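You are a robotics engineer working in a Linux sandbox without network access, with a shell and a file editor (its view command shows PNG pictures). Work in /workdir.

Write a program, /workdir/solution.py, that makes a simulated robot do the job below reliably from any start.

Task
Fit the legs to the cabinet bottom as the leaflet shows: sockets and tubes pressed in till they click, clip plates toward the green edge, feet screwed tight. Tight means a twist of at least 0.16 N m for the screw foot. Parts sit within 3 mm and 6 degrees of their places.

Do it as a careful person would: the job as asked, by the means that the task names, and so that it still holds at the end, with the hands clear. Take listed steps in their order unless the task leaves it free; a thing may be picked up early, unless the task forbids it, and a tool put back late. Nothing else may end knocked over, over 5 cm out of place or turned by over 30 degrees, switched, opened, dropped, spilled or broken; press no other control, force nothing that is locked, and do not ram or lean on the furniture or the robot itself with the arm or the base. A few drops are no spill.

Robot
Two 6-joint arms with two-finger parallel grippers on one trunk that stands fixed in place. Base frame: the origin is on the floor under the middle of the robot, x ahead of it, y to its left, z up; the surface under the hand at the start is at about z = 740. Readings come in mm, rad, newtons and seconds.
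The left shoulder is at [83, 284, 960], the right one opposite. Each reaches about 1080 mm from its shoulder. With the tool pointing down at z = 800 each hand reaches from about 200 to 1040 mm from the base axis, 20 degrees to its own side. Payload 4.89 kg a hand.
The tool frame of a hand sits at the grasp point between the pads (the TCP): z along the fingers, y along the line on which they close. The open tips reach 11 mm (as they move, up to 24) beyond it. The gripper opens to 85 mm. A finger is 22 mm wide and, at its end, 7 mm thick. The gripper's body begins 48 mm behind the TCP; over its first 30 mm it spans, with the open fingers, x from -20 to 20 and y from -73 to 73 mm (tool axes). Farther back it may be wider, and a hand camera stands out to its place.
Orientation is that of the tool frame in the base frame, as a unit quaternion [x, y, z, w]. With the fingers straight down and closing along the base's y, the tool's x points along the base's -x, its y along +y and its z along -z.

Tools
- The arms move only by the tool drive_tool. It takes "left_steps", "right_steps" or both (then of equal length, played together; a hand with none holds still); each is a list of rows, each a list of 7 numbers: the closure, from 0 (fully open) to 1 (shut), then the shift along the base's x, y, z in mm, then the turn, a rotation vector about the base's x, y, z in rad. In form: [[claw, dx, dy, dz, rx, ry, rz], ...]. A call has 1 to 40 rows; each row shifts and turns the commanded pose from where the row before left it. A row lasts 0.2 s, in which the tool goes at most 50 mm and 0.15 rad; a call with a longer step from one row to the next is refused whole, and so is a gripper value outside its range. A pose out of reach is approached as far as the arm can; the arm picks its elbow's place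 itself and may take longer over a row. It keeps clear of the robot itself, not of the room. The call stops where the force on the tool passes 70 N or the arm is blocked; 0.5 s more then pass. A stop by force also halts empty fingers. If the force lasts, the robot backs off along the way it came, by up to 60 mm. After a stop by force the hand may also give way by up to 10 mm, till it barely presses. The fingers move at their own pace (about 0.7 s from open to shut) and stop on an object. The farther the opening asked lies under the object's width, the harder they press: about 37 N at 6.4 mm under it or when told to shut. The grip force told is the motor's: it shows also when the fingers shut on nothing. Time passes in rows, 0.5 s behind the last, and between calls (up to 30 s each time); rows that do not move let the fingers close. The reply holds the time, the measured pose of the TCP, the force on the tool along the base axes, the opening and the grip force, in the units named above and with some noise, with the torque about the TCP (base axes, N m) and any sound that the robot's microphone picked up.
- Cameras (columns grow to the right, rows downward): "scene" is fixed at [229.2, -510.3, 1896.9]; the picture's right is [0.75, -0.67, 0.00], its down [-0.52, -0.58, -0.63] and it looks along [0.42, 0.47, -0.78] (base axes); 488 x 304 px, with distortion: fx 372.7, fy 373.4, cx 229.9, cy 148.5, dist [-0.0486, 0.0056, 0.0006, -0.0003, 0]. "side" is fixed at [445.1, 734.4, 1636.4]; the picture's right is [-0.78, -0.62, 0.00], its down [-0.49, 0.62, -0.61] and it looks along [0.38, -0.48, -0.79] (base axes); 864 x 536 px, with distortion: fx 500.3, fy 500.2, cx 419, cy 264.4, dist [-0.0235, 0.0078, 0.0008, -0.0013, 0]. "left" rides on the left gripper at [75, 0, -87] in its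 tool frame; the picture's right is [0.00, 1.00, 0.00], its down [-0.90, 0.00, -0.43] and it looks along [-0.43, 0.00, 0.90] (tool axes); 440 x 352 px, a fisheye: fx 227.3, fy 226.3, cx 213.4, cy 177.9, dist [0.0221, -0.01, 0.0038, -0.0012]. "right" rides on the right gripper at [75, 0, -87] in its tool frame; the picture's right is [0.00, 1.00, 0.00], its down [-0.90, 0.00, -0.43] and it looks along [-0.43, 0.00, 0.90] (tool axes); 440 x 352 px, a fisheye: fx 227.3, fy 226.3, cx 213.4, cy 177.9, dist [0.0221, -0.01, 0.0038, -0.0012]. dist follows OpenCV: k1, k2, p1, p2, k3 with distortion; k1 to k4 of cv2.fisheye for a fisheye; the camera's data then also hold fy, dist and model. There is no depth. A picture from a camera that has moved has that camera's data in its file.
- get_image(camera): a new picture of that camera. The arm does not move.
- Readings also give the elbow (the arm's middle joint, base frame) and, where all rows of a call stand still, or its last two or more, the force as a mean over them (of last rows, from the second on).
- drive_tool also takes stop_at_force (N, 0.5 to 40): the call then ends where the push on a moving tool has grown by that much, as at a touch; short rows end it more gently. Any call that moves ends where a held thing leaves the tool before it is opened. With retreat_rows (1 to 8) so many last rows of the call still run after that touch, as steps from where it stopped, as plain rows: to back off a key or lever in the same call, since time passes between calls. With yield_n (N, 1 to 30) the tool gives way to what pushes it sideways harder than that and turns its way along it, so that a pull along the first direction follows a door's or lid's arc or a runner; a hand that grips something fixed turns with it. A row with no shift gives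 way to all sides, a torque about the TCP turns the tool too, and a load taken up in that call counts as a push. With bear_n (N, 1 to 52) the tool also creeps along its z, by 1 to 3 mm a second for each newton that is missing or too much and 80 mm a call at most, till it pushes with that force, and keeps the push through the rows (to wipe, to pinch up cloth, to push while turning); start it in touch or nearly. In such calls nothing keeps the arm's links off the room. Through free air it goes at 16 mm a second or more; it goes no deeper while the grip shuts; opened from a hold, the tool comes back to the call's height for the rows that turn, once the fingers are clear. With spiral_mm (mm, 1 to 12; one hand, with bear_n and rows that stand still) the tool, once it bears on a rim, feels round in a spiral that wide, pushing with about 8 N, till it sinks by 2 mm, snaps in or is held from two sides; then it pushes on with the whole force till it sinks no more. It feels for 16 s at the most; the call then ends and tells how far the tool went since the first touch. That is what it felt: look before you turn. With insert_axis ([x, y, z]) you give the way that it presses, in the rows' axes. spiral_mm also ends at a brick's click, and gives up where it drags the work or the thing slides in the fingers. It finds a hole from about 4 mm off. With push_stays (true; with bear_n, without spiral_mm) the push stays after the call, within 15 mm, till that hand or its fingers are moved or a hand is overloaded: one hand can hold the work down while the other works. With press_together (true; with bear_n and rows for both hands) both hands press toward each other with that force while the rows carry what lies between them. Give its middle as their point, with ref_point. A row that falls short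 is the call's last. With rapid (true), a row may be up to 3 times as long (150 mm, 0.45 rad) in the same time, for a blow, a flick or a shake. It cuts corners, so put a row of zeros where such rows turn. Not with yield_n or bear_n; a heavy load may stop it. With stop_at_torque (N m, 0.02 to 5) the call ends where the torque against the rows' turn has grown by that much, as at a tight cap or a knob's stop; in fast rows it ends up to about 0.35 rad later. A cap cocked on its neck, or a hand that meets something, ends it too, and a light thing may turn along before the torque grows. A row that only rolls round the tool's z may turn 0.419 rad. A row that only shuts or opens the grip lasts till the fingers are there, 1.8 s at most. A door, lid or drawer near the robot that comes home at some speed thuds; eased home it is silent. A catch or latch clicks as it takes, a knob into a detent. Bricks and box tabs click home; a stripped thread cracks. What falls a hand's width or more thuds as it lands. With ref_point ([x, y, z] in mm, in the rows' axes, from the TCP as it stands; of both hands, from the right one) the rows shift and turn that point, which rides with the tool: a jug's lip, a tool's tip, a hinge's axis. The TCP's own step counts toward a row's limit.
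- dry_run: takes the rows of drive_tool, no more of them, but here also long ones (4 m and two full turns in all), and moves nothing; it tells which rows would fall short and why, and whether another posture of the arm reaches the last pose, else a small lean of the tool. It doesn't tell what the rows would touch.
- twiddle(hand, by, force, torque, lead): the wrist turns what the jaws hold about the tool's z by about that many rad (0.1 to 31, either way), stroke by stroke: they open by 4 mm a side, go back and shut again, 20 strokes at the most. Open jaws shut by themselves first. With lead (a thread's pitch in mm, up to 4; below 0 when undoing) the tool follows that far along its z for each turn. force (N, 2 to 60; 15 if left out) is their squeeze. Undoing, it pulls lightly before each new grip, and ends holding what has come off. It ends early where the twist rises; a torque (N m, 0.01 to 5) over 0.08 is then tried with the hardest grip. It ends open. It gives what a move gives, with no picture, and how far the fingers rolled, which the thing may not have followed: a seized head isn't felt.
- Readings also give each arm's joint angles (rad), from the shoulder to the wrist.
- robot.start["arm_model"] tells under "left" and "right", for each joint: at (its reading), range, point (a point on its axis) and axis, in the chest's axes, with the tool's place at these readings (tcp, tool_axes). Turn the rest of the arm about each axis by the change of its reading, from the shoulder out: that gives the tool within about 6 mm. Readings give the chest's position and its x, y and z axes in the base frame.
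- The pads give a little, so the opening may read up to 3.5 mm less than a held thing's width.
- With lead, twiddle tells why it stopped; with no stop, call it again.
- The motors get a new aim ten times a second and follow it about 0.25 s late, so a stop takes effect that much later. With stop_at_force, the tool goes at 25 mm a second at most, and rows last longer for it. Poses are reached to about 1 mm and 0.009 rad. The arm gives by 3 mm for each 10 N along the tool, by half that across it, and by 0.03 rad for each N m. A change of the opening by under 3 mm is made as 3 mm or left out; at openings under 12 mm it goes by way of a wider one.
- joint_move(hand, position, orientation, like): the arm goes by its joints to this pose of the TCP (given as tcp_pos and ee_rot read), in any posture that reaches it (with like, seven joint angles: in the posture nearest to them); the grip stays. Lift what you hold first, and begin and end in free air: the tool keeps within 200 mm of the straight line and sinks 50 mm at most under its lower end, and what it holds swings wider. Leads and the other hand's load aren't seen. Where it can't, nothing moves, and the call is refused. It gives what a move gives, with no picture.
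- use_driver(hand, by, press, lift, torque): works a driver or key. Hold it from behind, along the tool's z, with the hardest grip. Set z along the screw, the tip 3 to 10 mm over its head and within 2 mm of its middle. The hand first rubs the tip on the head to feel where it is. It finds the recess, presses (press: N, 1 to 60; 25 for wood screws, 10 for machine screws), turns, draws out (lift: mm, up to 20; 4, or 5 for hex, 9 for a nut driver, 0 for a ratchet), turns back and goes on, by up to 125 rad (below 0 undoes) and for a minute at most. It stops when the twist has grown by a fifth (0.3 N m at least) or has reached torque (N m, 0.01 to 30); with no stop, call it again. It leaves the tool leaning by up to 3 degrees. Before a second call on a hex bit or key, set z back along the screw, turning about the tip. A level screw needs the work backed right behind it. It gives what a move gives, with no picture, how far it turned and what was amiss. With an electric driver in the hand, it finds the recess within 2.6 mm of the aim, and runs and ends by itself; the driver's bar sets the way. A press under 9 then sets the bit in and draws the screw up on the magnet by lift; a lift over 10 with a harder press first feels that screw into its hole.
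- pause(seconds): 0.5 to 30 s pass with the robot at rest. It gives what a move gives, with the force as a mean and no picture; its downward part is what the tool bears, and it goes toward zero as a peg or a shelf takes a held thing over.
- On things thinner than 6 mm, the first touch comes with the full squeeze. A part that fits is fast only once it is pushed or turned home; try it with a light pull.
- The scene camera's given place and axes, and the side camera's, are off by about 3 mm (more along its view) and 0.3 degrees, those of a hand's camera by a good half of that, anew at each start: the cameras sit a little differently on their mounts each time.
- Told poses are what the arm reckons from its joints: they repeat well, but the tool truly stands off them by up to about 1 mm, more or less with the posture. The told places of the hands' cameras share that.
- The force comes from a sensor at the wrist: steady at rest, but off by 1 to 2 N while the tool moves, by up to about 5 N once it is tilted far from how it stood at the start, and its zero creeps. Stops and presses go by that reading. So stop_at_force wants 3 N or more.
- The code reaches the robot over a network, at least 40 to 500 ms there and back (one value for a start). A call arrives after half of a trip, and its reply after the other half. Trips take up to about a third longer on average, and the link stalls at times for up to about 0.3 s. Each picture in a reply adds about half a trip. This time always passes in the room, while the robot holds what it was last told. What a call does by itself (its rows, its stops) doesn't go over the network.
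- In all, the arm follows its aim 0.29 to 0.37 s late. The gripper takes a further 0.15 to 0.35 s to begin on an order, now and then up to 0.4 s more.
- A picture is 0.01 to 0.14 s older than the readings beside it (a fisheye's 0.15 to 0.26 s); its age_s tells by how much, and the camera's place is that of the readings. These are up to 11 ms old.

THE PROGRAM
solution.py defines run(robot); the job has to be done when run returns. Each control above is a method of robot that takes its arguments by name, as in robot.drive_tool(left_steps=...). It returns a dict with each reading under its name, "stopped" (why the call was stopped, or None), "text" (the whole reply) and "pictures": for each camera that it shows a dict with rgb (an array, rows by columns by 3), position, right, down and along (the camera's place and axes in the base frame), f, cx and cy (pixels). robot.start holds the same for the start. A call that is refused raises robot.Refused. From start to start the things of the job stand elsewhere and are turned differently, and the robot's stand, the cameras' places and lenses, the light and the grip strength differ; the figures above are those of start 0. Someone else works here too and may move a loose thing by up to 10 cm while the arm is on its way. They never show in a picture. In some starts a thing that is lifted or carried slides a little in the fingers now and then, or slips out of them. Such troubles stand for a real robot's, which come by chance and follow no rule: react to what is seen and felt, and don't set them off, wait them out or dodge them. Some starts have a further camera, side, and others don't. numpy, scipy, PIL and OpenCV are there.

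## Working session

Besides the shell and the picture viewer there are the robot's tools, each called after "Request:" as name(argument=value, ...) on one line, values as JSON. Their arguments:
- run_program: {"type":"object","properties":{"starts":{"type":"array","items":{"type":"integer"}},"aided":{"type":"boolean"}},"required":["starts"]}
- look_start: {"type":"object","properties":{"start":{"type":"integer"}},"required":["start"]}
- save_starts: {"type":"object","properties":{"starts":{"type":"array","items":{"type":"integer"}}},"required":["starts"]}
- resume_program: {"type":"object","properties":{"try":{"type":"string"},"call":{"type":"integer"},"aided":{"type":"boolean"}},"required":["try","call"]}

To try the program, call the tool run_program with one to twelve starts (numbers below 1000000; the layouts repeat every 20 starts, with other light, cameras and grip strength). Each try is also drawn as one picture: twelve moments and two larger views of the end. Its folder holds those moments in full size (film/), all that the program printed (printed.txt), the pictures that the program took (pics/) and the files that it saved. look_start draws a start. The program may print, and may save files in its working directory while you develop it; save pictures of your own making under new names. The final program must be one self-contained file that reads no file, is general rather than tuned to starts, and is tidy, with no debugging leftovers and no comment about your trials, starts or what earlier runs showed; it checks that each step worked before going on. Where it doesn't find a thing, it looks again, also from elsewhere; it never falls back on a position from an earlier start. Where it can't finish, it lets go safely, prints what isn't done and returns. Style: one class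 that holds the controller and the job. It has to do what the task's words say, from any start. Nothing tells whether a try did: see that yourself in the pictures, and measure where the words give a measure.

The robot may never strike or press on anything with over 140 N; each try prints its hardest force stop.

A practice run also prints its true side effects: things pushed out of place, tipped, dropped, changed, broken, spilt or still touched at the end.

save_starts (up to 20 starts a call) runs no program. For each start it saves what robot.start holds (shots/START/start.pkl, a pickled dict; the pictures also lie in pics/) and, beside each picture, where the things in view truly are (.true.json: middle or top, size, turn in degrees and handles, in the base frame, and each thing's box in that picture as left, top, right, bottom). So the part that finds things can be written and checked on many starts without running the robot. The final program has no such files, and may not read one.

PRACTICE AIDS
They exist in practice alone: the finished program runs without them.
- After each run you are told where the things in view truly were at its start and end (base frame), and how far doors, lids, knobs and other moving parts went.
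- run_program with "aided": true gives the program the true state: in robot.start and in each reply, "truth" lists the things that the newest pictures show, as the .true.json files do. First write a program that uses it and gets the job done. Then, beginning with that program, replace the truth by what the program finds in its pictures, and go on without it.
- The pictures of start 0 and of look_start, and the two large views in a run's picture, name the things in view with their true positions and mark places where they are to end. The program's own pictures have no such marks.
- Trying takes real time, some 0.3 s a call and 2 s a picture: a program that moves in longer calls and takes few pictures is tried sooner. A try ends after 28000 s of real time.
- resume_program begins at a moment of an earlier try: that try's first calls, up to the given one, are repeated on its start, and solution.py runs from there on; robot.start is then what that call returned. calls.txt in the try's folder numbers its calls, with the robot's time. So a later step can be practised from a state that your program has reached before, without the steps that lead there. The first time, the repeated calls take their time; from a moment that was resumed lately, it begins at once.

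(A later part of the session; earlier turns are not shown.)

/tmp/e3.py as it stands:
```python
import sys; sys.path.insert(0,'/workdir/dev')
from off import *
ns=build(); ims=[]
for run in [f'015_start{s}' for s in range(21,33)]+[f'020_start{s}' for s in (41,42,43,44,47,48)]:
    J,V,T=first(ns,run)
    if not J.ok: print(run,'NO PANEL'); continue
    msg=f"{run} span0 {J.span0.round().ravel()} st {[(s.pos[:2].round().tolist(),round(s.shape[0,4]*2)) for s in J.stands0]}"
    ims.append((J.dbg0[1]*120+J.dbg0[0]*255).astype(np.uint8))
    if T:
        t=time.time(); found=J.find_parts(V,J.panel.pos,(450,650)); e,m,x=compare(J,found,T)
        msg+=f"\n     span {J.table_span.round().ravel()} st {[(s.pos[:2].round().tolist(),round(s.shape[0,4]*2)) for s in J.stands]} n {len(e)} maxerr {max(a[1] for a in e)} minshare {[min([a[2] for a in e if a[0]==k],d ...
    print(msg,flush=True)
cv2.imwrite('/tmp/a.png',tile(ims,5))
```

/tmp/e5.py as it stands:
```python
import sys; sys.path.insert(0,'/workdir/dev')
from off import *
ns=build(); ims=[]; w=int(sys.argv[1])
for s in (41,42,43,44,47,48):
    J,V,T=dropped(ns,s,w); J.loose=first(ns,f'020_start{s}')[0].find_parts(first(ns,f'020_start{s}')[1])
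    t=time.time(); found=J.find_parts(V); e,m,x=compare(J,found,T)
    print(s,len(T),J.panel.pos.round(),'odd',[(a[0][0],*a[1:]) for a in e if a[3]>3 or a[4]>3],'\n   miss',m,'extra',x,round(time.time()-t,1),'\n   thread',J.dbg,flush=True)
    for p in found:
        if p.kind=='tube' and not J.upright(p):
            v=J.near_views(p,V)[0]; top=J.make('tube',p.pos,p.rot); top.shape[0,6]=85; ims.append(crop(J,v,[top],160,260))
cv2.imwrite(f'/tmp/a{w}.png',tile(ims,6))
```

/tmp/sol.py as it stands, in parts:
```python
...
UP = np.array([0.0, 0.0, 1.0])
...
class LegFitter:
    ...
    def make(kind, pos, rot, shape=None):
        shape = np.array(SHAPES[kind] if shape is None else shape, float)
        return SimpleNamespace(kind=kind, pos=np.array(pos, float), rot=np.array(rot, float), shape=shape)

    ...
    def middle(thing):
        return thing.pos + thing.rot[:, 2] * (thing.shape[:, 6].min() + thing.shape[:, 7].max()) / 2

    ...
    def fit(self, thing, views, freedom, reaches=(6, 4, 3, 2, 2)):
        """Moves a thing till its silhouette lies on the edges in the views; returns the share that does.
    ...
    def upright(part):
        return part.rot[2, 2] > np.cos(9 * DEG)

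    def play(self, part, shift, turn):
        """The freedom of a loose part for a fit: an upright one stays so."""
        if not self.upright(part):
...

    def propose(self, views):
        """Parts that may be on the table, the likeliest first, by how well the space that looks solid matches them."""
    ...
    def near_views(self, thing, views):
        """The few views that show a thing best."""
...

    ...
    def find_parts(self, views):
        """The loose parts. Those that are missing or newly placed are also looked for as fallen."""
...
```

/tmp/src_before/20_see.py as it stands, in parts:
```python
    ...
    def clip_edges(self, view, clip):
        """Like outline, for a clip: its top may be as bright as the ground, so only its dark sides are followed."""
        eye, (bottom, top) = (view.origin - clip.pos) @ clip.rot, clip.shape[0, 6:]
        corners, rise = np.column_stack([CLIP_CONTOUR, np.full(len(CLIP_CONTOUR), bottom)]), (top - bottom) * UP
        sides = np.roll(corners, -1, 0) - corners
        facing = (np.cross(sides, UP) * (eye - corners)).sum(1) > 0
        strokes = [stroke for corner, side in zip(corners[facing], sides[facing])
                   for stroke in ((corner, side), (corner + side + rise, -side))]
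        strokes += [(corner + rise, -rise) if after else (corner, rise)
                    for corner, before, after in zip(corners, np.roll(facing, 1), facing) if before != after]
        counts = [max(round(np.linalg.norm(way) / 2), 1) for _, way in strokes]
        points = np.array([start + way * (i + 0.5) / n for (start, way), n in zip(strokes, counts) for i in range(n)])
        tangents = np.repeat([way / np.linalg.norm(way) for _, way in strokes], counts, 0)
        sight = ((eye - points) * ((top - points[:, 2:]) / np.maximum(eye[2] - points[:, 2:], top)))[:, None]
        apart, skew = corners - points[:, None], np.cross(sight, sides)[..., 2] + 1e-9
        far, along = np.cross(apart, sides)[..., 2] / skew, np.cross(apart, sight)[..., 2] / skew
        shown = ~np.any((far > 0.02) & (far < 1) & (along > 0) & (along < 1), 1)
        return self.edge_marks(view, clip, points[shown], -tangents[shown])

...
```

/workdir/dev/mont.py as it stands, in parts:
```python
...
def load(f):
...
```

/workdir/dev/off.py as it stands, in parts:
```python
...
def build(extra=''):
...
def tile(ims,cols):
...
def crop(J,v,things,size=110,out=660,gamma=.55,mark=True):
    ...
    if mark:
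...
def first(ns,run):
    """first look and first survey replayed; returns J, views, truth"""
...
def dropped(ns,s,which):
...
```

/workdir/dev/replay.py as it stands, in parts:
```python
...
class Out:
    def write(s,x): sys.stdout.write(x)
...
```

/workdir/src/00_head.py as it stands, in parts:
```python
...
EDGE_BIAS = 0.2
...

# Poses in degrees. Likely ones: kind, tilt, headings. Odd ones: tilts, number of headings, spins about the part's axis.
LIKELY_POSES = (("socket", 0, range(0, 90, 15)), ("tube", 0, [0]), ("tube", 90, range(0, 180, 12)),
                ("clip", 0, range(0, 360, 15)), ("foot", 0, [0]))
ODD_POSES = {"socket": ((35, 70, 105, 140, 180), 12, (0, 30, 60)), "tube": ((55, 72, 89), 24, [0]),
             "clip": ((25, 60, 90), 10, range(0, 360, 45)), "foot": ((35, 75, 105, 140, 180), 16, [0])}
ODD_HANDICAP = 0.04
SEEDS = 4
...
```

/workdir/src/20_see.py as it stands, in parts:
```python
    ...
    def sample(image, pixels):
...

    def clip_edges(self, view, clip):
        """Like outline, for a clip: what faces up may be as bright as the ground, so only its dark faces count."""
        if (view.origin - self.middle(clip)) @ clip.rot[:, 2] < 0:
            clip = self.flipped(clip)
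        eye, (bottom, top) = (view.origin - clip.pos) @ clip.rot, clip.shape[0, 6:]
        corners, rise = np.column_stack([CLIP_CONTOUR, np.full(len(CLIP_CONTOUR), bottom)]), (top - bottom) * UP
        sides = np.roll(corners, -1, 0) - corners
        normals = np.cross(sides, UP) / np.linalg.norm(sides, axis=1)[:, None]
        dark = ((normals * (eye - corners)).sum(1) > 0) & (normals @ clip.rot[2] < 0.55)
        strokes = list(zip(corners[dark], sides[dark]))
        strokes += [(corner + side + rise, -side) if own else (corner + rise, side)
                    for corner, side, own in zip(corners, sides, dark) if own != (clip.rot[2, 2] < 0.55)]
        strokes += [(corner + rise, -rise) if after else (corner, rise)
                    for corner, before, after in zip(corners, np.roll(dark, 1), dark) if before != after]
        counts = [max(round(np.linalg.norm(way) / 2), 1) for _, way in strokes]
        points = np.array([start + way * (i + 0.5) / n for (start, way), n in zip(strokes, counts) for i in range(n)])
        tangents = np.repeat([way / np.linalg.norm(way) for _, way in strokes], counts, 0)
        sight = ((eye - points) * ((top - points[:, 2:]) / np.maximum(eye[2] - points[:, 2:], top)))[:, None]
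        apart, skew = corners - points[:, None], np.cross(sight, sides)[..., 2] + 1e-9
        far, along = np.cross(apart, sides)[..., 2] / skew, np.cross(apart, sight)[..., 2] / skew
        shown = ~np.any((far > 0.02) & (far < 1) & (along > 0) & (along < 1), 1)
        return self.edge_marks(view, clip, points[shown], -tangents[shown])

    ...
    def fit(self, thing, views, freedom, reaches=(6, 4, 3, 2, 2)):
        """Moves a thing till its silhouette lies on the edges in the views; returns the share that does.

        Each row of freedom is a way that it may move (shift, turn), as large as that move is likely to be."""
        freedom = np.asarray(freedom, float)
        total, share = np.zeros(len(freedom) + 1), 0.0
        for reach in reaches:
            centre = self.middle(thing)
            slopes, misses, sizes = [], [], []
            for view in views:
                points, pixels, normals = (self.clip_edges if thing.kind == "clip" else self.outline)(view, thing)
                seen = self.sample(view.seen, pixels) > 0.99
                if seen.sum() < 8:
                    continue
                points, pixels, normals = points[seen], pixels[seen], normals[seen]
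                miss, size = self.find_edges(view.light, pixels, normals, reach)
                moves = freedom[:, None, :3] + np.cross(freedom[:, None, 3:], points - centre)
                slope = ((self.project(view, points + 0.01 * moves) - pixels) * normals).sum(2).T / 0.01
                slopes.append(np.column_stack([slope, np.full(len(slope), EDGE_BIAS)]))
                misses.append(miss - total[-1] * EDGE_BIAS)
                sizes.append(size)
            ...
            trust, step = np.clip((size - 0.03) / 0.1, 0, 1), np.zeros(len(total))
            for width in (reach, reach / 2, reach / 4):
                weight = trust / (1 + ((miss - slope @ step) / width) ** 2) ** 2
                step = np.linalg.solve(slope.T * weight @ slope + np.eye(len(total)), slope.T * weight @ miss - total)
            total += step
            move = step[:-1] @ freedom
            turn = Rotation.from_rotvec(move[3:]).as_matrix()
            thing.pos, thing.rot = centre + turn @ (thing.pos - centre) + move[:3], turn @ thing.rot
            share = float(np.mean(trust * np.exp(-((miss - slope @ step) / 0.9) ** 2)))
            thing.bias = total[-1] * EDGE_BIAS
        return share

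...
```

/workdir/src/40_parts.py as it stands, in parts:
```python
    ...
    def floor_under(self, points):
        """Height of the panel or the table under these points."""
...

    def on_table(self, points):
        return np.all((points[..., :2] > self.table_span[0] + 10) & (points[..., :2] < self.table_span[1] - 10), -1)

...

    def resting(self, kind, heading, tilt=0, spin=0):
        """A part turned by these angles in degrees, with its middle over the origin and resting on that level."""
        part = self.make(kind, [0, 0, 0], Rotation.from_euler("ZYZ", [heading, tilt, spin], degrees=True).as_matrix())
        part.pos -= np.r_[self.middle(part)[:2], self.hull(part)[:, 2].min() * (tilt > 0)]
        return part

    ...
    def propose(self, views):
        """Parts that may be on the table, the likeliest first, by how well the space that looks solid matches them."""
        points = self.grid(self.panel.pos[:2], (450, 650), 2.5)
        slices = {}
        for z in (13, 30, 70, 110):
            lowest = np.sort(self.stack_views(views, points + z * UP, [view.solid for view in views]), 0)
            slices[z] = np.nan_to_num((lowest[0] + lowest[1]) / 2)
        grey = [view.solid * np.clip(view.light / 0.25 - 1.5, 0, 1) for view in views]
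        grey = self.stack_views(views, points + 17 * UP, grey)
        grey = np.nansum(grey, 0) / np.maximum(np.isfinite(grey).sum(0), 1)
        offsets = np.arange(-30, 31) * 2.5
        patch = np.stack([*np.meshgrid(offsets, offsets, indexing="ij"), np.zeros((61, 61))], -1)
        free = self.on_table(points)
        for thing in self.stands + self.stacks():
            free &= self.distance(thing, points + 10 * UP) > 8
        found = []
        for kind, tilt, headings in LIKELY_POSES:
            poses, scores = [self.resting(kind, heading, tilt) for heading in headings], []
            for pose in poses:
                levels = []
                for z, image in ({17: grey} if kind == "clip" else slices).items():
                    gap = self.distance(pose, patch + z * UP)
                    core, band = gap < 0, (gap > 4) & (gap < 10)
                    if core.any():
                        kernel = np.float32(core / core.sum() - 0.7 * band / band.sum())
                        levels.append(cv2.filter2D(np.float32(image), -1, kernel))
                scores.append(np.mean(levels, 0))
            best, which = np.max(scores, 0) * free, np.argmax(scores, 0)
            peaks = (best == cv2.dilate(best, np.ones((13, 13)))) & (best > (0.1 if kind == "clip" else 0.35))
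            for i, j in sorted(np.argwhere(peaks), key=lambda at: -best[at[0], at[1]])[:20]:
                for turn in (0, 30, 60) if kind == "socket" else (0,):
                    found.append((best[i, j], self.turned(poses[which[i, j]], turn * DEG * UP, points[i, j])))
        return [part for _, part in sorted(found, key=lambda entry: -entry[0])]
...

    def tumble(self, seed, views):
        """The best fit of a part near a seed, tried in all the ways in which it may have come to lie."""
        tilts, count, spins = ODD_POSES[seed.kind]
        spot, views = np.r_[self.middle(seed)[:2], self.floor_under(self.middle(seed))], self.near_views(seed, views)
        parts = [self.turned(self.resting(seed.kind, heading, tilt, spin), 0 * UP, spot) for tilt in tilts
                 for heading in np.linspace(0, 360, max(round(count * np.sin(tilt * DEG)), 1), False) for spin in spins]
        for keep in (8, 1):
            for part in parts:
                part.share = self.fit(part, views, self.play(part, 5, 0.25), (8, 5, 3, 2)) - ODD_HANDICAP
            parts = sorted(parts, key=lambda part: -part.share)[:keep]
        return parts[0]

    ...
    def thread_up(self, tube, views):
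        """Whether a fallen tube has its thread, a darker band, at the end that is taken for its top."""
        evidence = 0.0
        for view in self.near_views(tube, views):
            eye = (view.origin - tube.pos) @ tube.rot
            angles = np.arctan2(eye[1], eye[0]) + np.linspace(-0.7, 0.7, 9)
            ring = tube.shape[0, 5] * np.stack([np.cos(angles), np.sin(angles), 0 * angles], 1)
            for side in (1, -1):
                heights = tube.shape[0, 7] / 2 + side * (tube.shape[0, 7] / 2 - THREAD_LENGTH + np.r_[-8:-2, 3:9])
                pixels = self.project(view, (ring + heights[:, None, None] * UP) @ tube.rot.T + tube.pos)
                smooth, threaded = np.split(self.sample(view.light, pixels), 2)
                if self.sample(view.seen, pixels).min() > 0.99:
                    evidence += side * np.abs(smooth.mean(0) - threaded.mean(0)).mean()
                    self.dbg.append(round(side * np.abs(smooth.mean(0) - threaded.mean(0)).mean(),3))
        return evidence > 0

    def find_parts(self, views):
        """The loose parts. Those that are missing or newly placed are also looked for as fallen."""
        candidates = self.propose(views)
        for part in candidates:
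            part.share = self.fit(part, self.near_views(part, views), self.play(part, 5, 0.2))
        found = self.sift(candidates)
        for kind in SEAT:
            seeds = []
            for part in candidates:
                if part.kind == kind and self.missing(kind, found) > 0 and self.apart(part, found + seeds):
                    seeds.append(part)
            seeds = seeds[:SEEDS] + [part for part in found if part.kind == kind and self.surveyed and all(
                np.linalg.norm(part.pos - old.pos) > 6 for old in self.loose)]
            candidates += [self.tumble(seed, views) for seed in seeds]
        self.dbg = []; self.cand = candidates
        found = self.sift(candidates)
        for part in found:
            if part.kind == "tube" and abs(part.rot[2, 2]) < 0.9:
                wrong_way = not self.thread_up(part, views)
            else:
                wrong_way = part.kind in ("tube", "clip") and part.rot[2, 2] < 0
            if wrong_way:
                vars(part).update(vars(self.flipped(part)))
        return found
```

View /tmp/a.png

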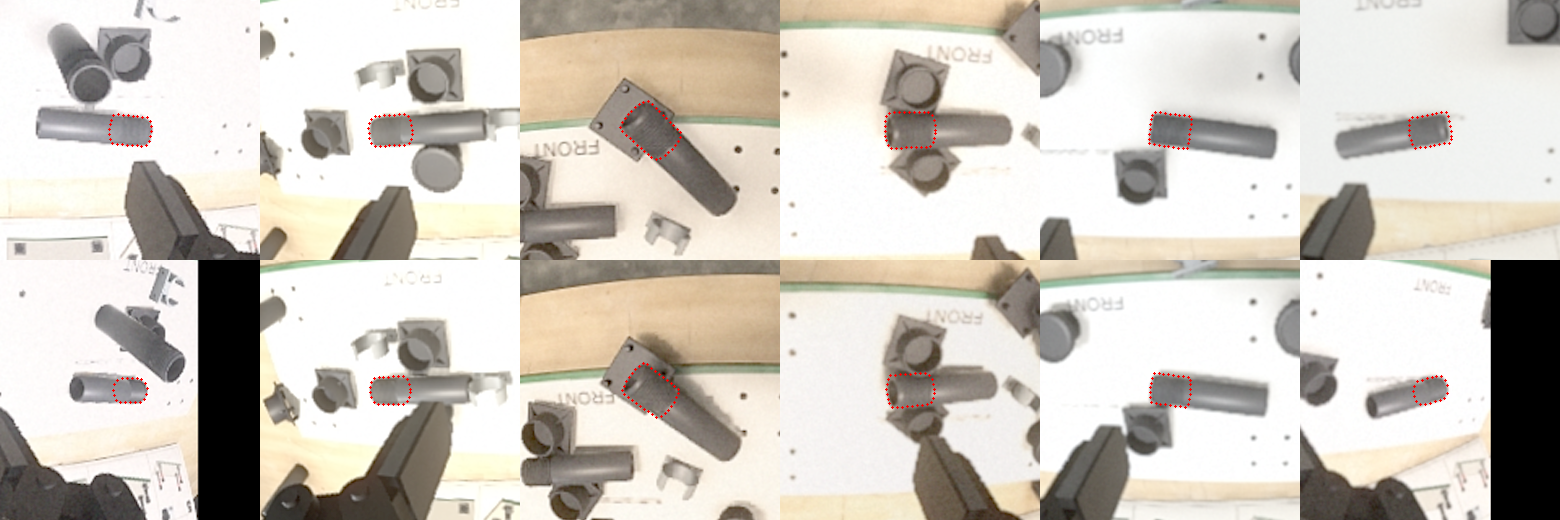

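```bash
cd /workdir && python3 - <<'EOF'
old_src=open('/tmp/src_before/20_see.py').read()
p='src/20_see.py'; s=open(p).read()
cut=lambda t:t[t.index("    def clip_edges"):t.index("        counts = [max(round")]
s=s.replace(cut(s),cut(old_src).replace('for a clip: its top','for a flat clip: its top').replace("so only its dark sides are followed","so only its dark sides count"))
s=s.replace('''        total, share = np.zeros(len(freedom) + 1), 0.0
''','''        total, share = np.zeros(len(freedom) + 1), 0.0
        edges = self.clip_edges if thing.kind == "clip" and thing.rot[2, 2] > 0.75 else self.outline
''').replace('''            slopes, misses, sizes = [], [], []
            for view in views:
                points, pixels, normals = (self.clip_edges if thing.kind == "clip" else self.outline)(view, thing)
                seen = self.sample(view.seen, pixels) > 0.99
''','''            slopes, misses, sizes, count = [], [], [], 0
            for view in views:
                points, pixels, normals = edges(view, thing)
                seen, count = self.sample(view.seen, pixels) > 0.99, count + len(points)
''').replace('''            share = float(np.mean(trust * np.exp(-((miss - slope @ step) / 0.9) ** 2)))
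            thing.bias = total[-1] * EDGE_BIAS
''','''            share = float(trust @ np.exp(-((miss - slope @ step) / 0.9) ** 2) / max(len(miss), 0.35 * count))
''')
open(p,'w').write(s)
p='src/00_head.py'; s=open(p).read()
s=s.replace('''# Poses in degrees. Likely ones: kind, tilt, headings. Odd ones: tilts, number of headings, spins about the part's axis.
LIKELY_POSES = (("socket", 0, range(0, 90, 15)), ("tube", 0, [0]), ("tube", 90, range(0, 180, 12)),
                ("clip", 0, range(0, 360, 15)), ("foot", 0, [0]))''','''# Poses of loose parts in degrees. Likely ones: kind, headings, tilt, spin. Odd ones: tilts, number of headings, spins.
LIKELY_POSES = (("socket", range(0, 90, 15), 0, 0), ("foot", [0], 0, 0),
                ("tube", [0], 0, 0), ("tube", range(0, 180, 12), 90, 0),
                ("clip", range(0, 360, 15), 0, 0), ("clip", range(0, 180, 15), 90, 180))''')
open(p,'w').write(s)
p='src/40_parts.py'; s=open(p).read()
s=s.replace('''        for kind, tilt, headings in LIKELY_POSES:
            poses, scores = [self.resting(kind, heading, tilt) for heading in headings], []''','''        for kind, headings, tilt, spin in LIKELY_POSES:
            poses, scores = [self.resting(kind, heading, tilt, spin) for heading in headings], []''').replace("def resting(self, kind, heading, tilt=0, spin=0)","def resting(self, kind, heading, tilt, spin)")
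s=s.replace('''                    self.dbg.append(round(side * np.abs(smooth.mean(0) - threaded.mean(0)).mean(),3))\n''','').replace('''        self.dbg = []; self.cand = candidates\n''','''        self.cand = candidates\n''')
open(p,'w').write(s)
EOF
sed -i "s/,'\\\\n   thread',J.dbg,flush/,flush/" /tmp/e5.py; sed -i 's/found=J.find_parts(V,J.panel.pos,(450,650))/found=J.find_parts(V)/' /tmp/e3.py
export OMP_NUM_THREADS=1 OPENBLAS_NUM_THREADS=1; python3 /tmp/e5.py 0 > /tmp/o1 2>&1 & python3 /tmp/e5.py 1 > /tmp/o2 2>&1; wait; cat /tmp/o1 /tmp/o2 | sed 's/np.float32//g;s/np.float64//g'; python3 /tmp/e3.py | grep -o ' n [0-9].*' | cut -c1-250
```

```text
41 14 [794. 174. 759.] odd [('c', (1.3), 0.58, 180, 0), ('s', (2.2), 0.66, 105, 104), ('s', (1.3), 0.56, 105, 105)] 
   miss [] extra [] 19.9
42 14 [793. 175. 759.] odd [('c', (2.2), 0.54, 180, 0), ('t', (0.6), 0.69, 90, 91)] 
   miss [] extra [] 16.8
43 14 [793. 174. 759.] odd [('c', (1.7), 0.59, 90, 88), ('c', (1.6), 0.65, 90, 89), ('t', (2.2), 0.65, 90, 89), ('s', (1.4), 0.78, 40, 40)] 
   miss [] extra [] 23.8
44 14 [794. 174. 759.] odd [('c', (1.5), 0.79, 90, 89), ('t', (1.9), 0.59, 70, 69), ('t', (1.2), 0.56, 80, 80), ('f', (1.7), 0.57, 75, 75), ('f', (2.7), 0.74, 88, 88)] 
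   miss [('socket', [664.0, 245.0, 778.0], 180)] extra [] 27.2
47 14 [794. 175. 760.] odd [('t', (2.0), 0.77, 90, 92), ('f', (2.2), 0.78, 0, 4)] 
   miss [('clip', [638.0, 283.0, 758.0], 157)] extra [('clip', [661.0, 287.0, 776.0], 0.43, 90)] 13.1
48 14 [793. 175. 761.] odd [('t', (3.0), 0.8, 90, 92), ('f', (1.4), 0.77, 76, 77), ('s', (2.8), 0.61, 0, 4)] 
   miss [] extra [] 8.5
41 14 [794. 174. 759.] odd [('c', (1.3), 0.62, 180, 0), ('s', (2.2), 0.56, 105, 105), ('s', (2.0), 0.56, 105, 105)] 
   miss [] extra [] 19.1
42 14 [793. 175. 759.] odd [('c', (2.4), 0.55, 180, 0), ('t', (1.4), 0.66, 90, 90)] 
   miss [] extra [] 16.0
43 14 [793. 174. 759.] odd [('c', (1.9), 0.51, 90, 89), ('c', (1.3), 0.6, 90, 89), ('t', (3.5), 0.58, 90, 93), ('s', (2.3), 0.75, 40, 39)] 
   miss [('socket', [827.0, 41.0, 778.0], 0)] extra [('socket', [1248.0, -236.0, 784.0], 0.73, 77)] 21.9
44 14 [794. 174. 759.] odd [('c', (1.6), 0.79, 90, 89), ('t', (2.7), 0.59, 70, 71), ('t', (1.5), 0.42, 80, 80), ('f', (1.9), 0.6, 75, 76), ('f', (1.8), 0.72, 88, 87)] 
   miss [('socket', [664.0, 245.0, 778.0], 180)] extra [] 41.0
47 14 [794. 175. 760.] odd [('c', (3.2), 0.43, 157, 20), ('t', (1.8), 0.64, 90, 92)] 
   miss [] extra [] 24.2
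48 14 [793. 175. 761.] odd [('t', (2.6), 0.76, 90, 92), ('f', (1.7), 0.73, 76, 76)] 
   miss [] extra [] 7.3
 n 14 maxerr 1.9 minshare [0.79, 0.63, 0.6, 0.8] miss [] extra [] 3.3s
 n 14 maxerr 2.6 minshare [0.74, 0.73, 0.55, 0.78] miss [] extra [] 3.2s
 n 14 maxerr 1.9 minshare [0.81, 0.75, 0.55, 0.88] miss [] extra [] 3.3s
 n 14 maxerr 2.8 minshare [0.71, 0.71, 0.56, 0.71] miss [] extra [] 3.1s
 n 13 maxerr 2.8 minshare [0.65, 0.67, 0.49, 0.65] miss [('clip', [822.0, -122.0, 749.0], 0)] extra [('clip', [989.0, -413.0, 773.0], 0.38, 53)] 9.1s
 n 14 maxerr 2.3 minshare [0.84, 0.76, 0.5, 0.82] miss [] extra [] 3.4s
 n 14 maxerr 1.7 minshare [0.72, 0.69, 0.53, 0.75] miss [] extra [] 3.2s
 n 14 maxerr 2.6 minshare [0.72, 0.7, 0.43, 0.71] miss [] extra [] 3.4s
 n 14 maxerr 1.5 minshare [0.88, 0.76, 0.65, 0.85] miss [] extra [] 3.3s
 n 14 maxerr 2.6 minshare [0.65, 0.68, 0.47, 0.64] miss [] extra [] 3.3s
 n 14 maxerr 2.0 minshare [0.76, 0.76, 0.6, 0.8] miss [] extra [] 3.3s
 n 14 maxerr 2.0 minshare [0.78, 0.62, 0.5, 0.8] miss [] extra [] 3.1s
 n 14 maxerr 2.4 minshare [0.62, 0.71, 0.49, 0.69] miss [] extra [] 3.3s
 n 14 maxerr 2.6 minshare [0.87, 0.8, 0.6, 0.86] miss [] extra [] 3.2s
 n 14 maxerr 1.6 minshare [0.64, 0.72, 0.47, 0.65] miss [] extra [] 3.1s
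 n 14 maxerr 3.7 minshare [0.83, 0.71, 0.53, 0.78] miss [] extra [] 3.2s
 n 14 maxerr 4.1 minshare [0.55, 0.58, 0.36, 0.49] miss [] extra [] 3.3s
```

```bash
cd /workdir && cat > /tmp/e7.py <<'EOF'
import sys; sys.path.insert(0,'/workdir/dev')
from off import *
ns=build(); ims=[]; UP=ns['UP']
J,V,T=dropped(ns,43,1); J.loose=[]; J.surveyed=False
F=J.find_parts(V); p=[p for p in F if p.pos[0]>1200][0]
for v in sorted(V,key=lambda v:np.linalg.norm(v.origin-p.pos))[:4]: ims.append(crop(J,v,[p],160,330))
print(len(J.near_views(p,V)))
J,V,T=first(ns,'015_start26'); c=J.make('clip',[828,-122,740],np.eye(3))
for v in sorted(V,key=lambda v:np.linalg.norm(v.origin-c.pos))[:8]: ims.append(crop(J,v,[c],70,330,1,False))
print([q for q in T if 'clip' in q['name']])
C=J.propose(V); print([(p.pos[:2].round().tolist(),round(J.fit(p,J.near_views(p,V),J.play(p,5,.2)),2),J.upright(p)) for p in C if p.kind=='clip' and np.linalg.norm(p.pos-c.pos)<50])
cv2.imwrite('/tmp/a.png',tile(ims,4))
EOF
python3 /tmp/e7.py | cut -c1-700
```

```text
0
[{'name': 'kickboard clip', 'centre': [868.0, 487.0, 749.0], 'size': [44.0, 47.0, 18.0], 'yaw': -89.0, 'tilt': 0, 'foot_top_z': [740.0, 758.0]}, {'name': 'kickboard clip', 'centre': [822.0, -122.0, 749.0], 'size': [44.0, 47.0, 18.0], 'yaw': -72.0, 'tilt': 0, 'foot_top_z': [740.0, 758.0]}]
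[]
```

View /tmp/a.png

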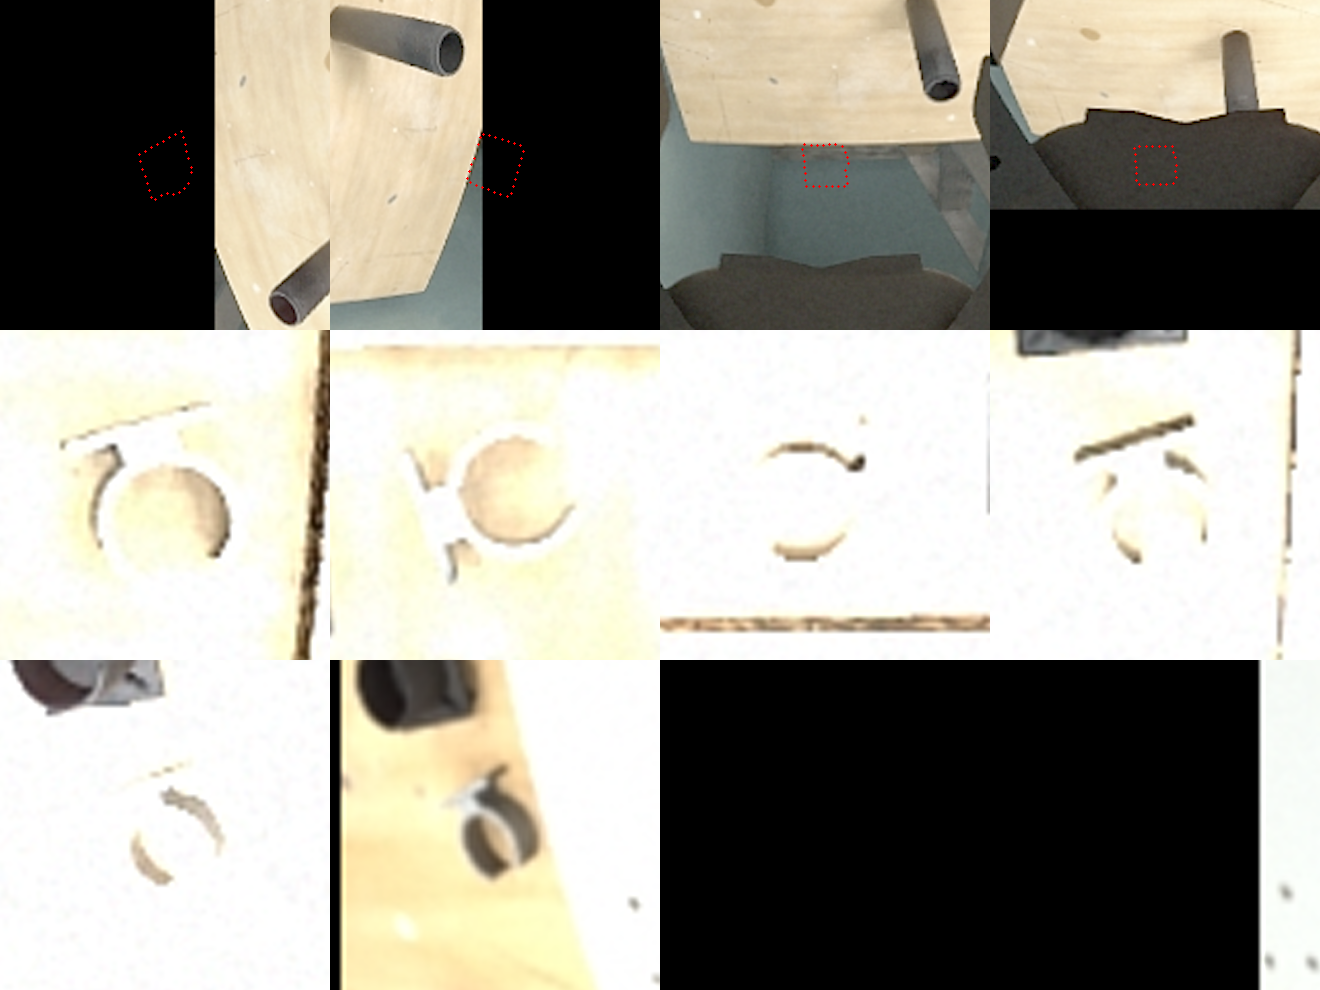

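```bash
cd /workdir && python3 - <<'EOF'
p='src/40_parts.py'; s=open(p).read()
s=s.replace('''        grey = np.nansum(grey, 0) / np.maximum(np.isfinite(grey).sum(0), 1)
''','''        trust = np.array([view.wood[view.seen].mean() ** 2 for view in views])[:, None, None]
        grey = np.nansum(trust * grey, 0) / np.maximum((trust * np.isfinite(grey)).sum(0), 1e-6)
''')
s=s.replace('''    def tumble(self''','''    def judge(self, part, views):
        """Fits a loose part to the views and notes how well it does; a fallen one has to do better."""
        views = self.near_views(part, views)
        share = self.fit(part, views, self.play(part, 5, 0.22), (7, 4, 3, 2, 2)) if len(views) > 1 else 0.0
        part.share = share * (1 if self.upright(part) else ODD_WORTH) * self.on_table(self.middle(part), 22)

    def tumble(self''')
s=s.replace('''        spot, views = np.r_[self.middle(seed)[:2], self.floor_under(self.middle(seed))], self.near_views(seed, views)
''','''        spot = np.r_[self.middle(seed)[:2], self.floor_under(self.middle(seed))]
''').replace('''                part.share = self.fit(part, views, self.play(part, 5, 0.25), (8, 5, 3, 2)) - ODD_HANDICAP
''','''                self.judge(part, views)
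''').replace('''            part.share = self.fit(part, self.near_views(part, views), self.play(part, 5, 0.2))
''','''            self.judge(part, views)
''').replace('''    def on_table(self, points):
        return np.all((points[..., :2] > self.table_span[0] + 10) & (points[..., :2] < self.table_span[1] - 10), -1)''','''    def on_table(self, points, margin=10):
        low, high = self.table_span + [[margin], [-margin]]
        return np.all((points[..., :2] > low) & (points[..., :2] < high), -1)''')
open(p,'w').write(s)
p='src/00_head.py'; s=open(p).read()
s=s.replace("ODD_HANDICAP = 0.04","ODD_WORTH = 0.85"); open(p,'w').write(s)
EOF
export OMP_NUM_THREADS=1 OPENBLAS_NUM_THREADS=1; (python3 /tmp/e5.py 0; python3 /tmp/e3.py | grep -o ' n [0-9].*' | cut -c1-250) > /tmp/o1 2>&1 & python3 /tmp/e5.py 1 > /tmp/o2 2>&1; wait; cat /tmp/o2 /tmp/o1 | sed 's/np.float32//g;s/np.float64//g' | grep -v "odd \[" 
```

```text
   miss [] extra [] 20.5
   miss [] extra [] 17.6
   miss [] extra [] 33.5
   miss [('socket', [664.0, 245.0, 778.0], 180), ('tube', [762.0, 165.0, 785.0], 80)] extra [] 29.8
   miss [] extra [] 28.8
   miss [] extra [] 8.8
   miss [] extra [] 22.0
   miss [] extra [] 17.8
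   miss [] extra [] 26.1
   miss [('socket', [664.0, 245.0, 778.0], 180)] extra [] 29.1
   miss [('clip', [638.0, 283.0, 758.0], 157)] extra [('clip', [660.0, 295.0, 770.0], (0.42), 89)] 28.4
   miss [] extra [] 9.7
 n 14 maxerr 1.9 minshare [(0.79), (0.64), (0.6), (0.8)] miss [] extra [] 3.4s
 n 14 maxerr 2.6 minshare [(0.73), (0.73), (0.55), (0.78)] miss [] extra [] 3.1s
 n 14 maxerr 1.9 minshare [(0.81), (0.75), (0.55), (0.88)] miss [] extra [] 3.3s
 n 14 maxerr 2.8 minshare [(0.71), (0.7), (0.56), (0.7)] miss [] extra [] 3.2s
 n 14 maxerr 2.8 minshare [(0.65), (0.67), (0.35), (0.65)] miss [] extra [] 3.0s
 n 14 maxerr 2.3 minshare [(0.84), (0.75), (0.5), (0.82)] miss [] extra [] 3.4s
 n 14 maxerr 1.7 minshare [(0.72), (0.69), (0.53), (0.75)] miss [] extra [] 3.2s
 n 14 maxerr 2.6 minshare [(0.72), (0.7), (0.43), (0.71)] miss [] extra [] 3.4s
 n 14 maxerr 1.5 minshare [(0.88), (0.76), (0.65), (0.85)] miss [] extra [] 3.2s
 n 14 maxerr 2.6 minshare [(0.66), (0.68), (0.46), (0.64)] miss [] extra [] 3.3s
 n 14 maxerr 2.0 minshare [(0.75), (0.76), (0.6), (0.8)] miss [] extra [] 3.3s
 n 14 maxerr 2.0 minshare [(0.78), (0.62), (0.5), (0.8)] miss [] extra [] 3.1s
 n 14 maxerr 2.4 minshare [(0.62), (0.71), (0.49), (0.69)] miss [] extra [] 3.5s
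 n 14 maxerr 2.6 minshare [(0.87), (0.8), (0.61), (0.86)] miss [] extra [] 3.4s
 n 14 maxerr 1.6 minshare [(0.64), (0.72), (0.47), (0.65)] miss [] extra [] 3.2s
 n 14 maxerr 3.7 minshare [(0.83), (0.71), (0.53), (0.78)] miss [] extra [] 3.5s
 n 14 maxerr 4.2 minshare [(0.55), (0.58), (0.36), (0.49)] miss [] extra [] 3.3s
```

```bash
cd /workdir && grep -h "left the tool" runs/015_start*/calls.log | cut -c1-230 | head; grep -h "SET" runs/015_start*/calls.log | grep -E "SET (tube|socket)" | grep -c "click True"; grep -H "SET" runs/015_start*/calls.log | grep -E "SET (tube|socket)" | grep "click False" | cut -c1-150; python3 -c "
import pickle;s=pickle.load(open('shots/0/start.pkl','rb'));print(s['arm_model']['left']['range'])"
```

```text
335 885.9 r 11  [819.0, -172.8, 999.8] [0.3, 0.1, 0.0] F [-0.2, -1.3, 0.0] T -0.01 w 29.5 0.0 ['heard: thud, thud', 'stopped in row 11 (right hand): the held thing left the tool; the commanded']
195 418.6 r 24  [679.7, 53.6, 912.0] [19.3, -35.5, 0.1] F [3.0, 1.6, 1.5] T -0.03 w 21.6 0.9 ['heard: thud', 'stopped in row 23 (right hand): the held thing left the tool; the commanded']
311 665.1 r 22  [887.6, -197.2, 945.9] [-39.4, -15.1, -0.1] F [1.7, 0.4, 0.2] T -0.06 w 0.0 29.5 ['heard: thud', 'stopped in row 7 (right hand): the held thing left the tool; the commanded ']
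197 399.3 r 26  [882.1, -253.8, 909.9] [-69.9, -25.0, -0.1] F [0.4, -2.8, 0.1] T 0.03 w 0.0 30.8 ['stopped in row 4 (right hand): the held thing left the tool; the commanded ']
85
[[-2.96706, 2.96706], [-1.65806, 1.95477], [0.0, 0.0], [0.03491, 2.86234], [-1.15192, 4.76475], [-2.96706, 2.96706], [-3.05433, 3.05433]]
```

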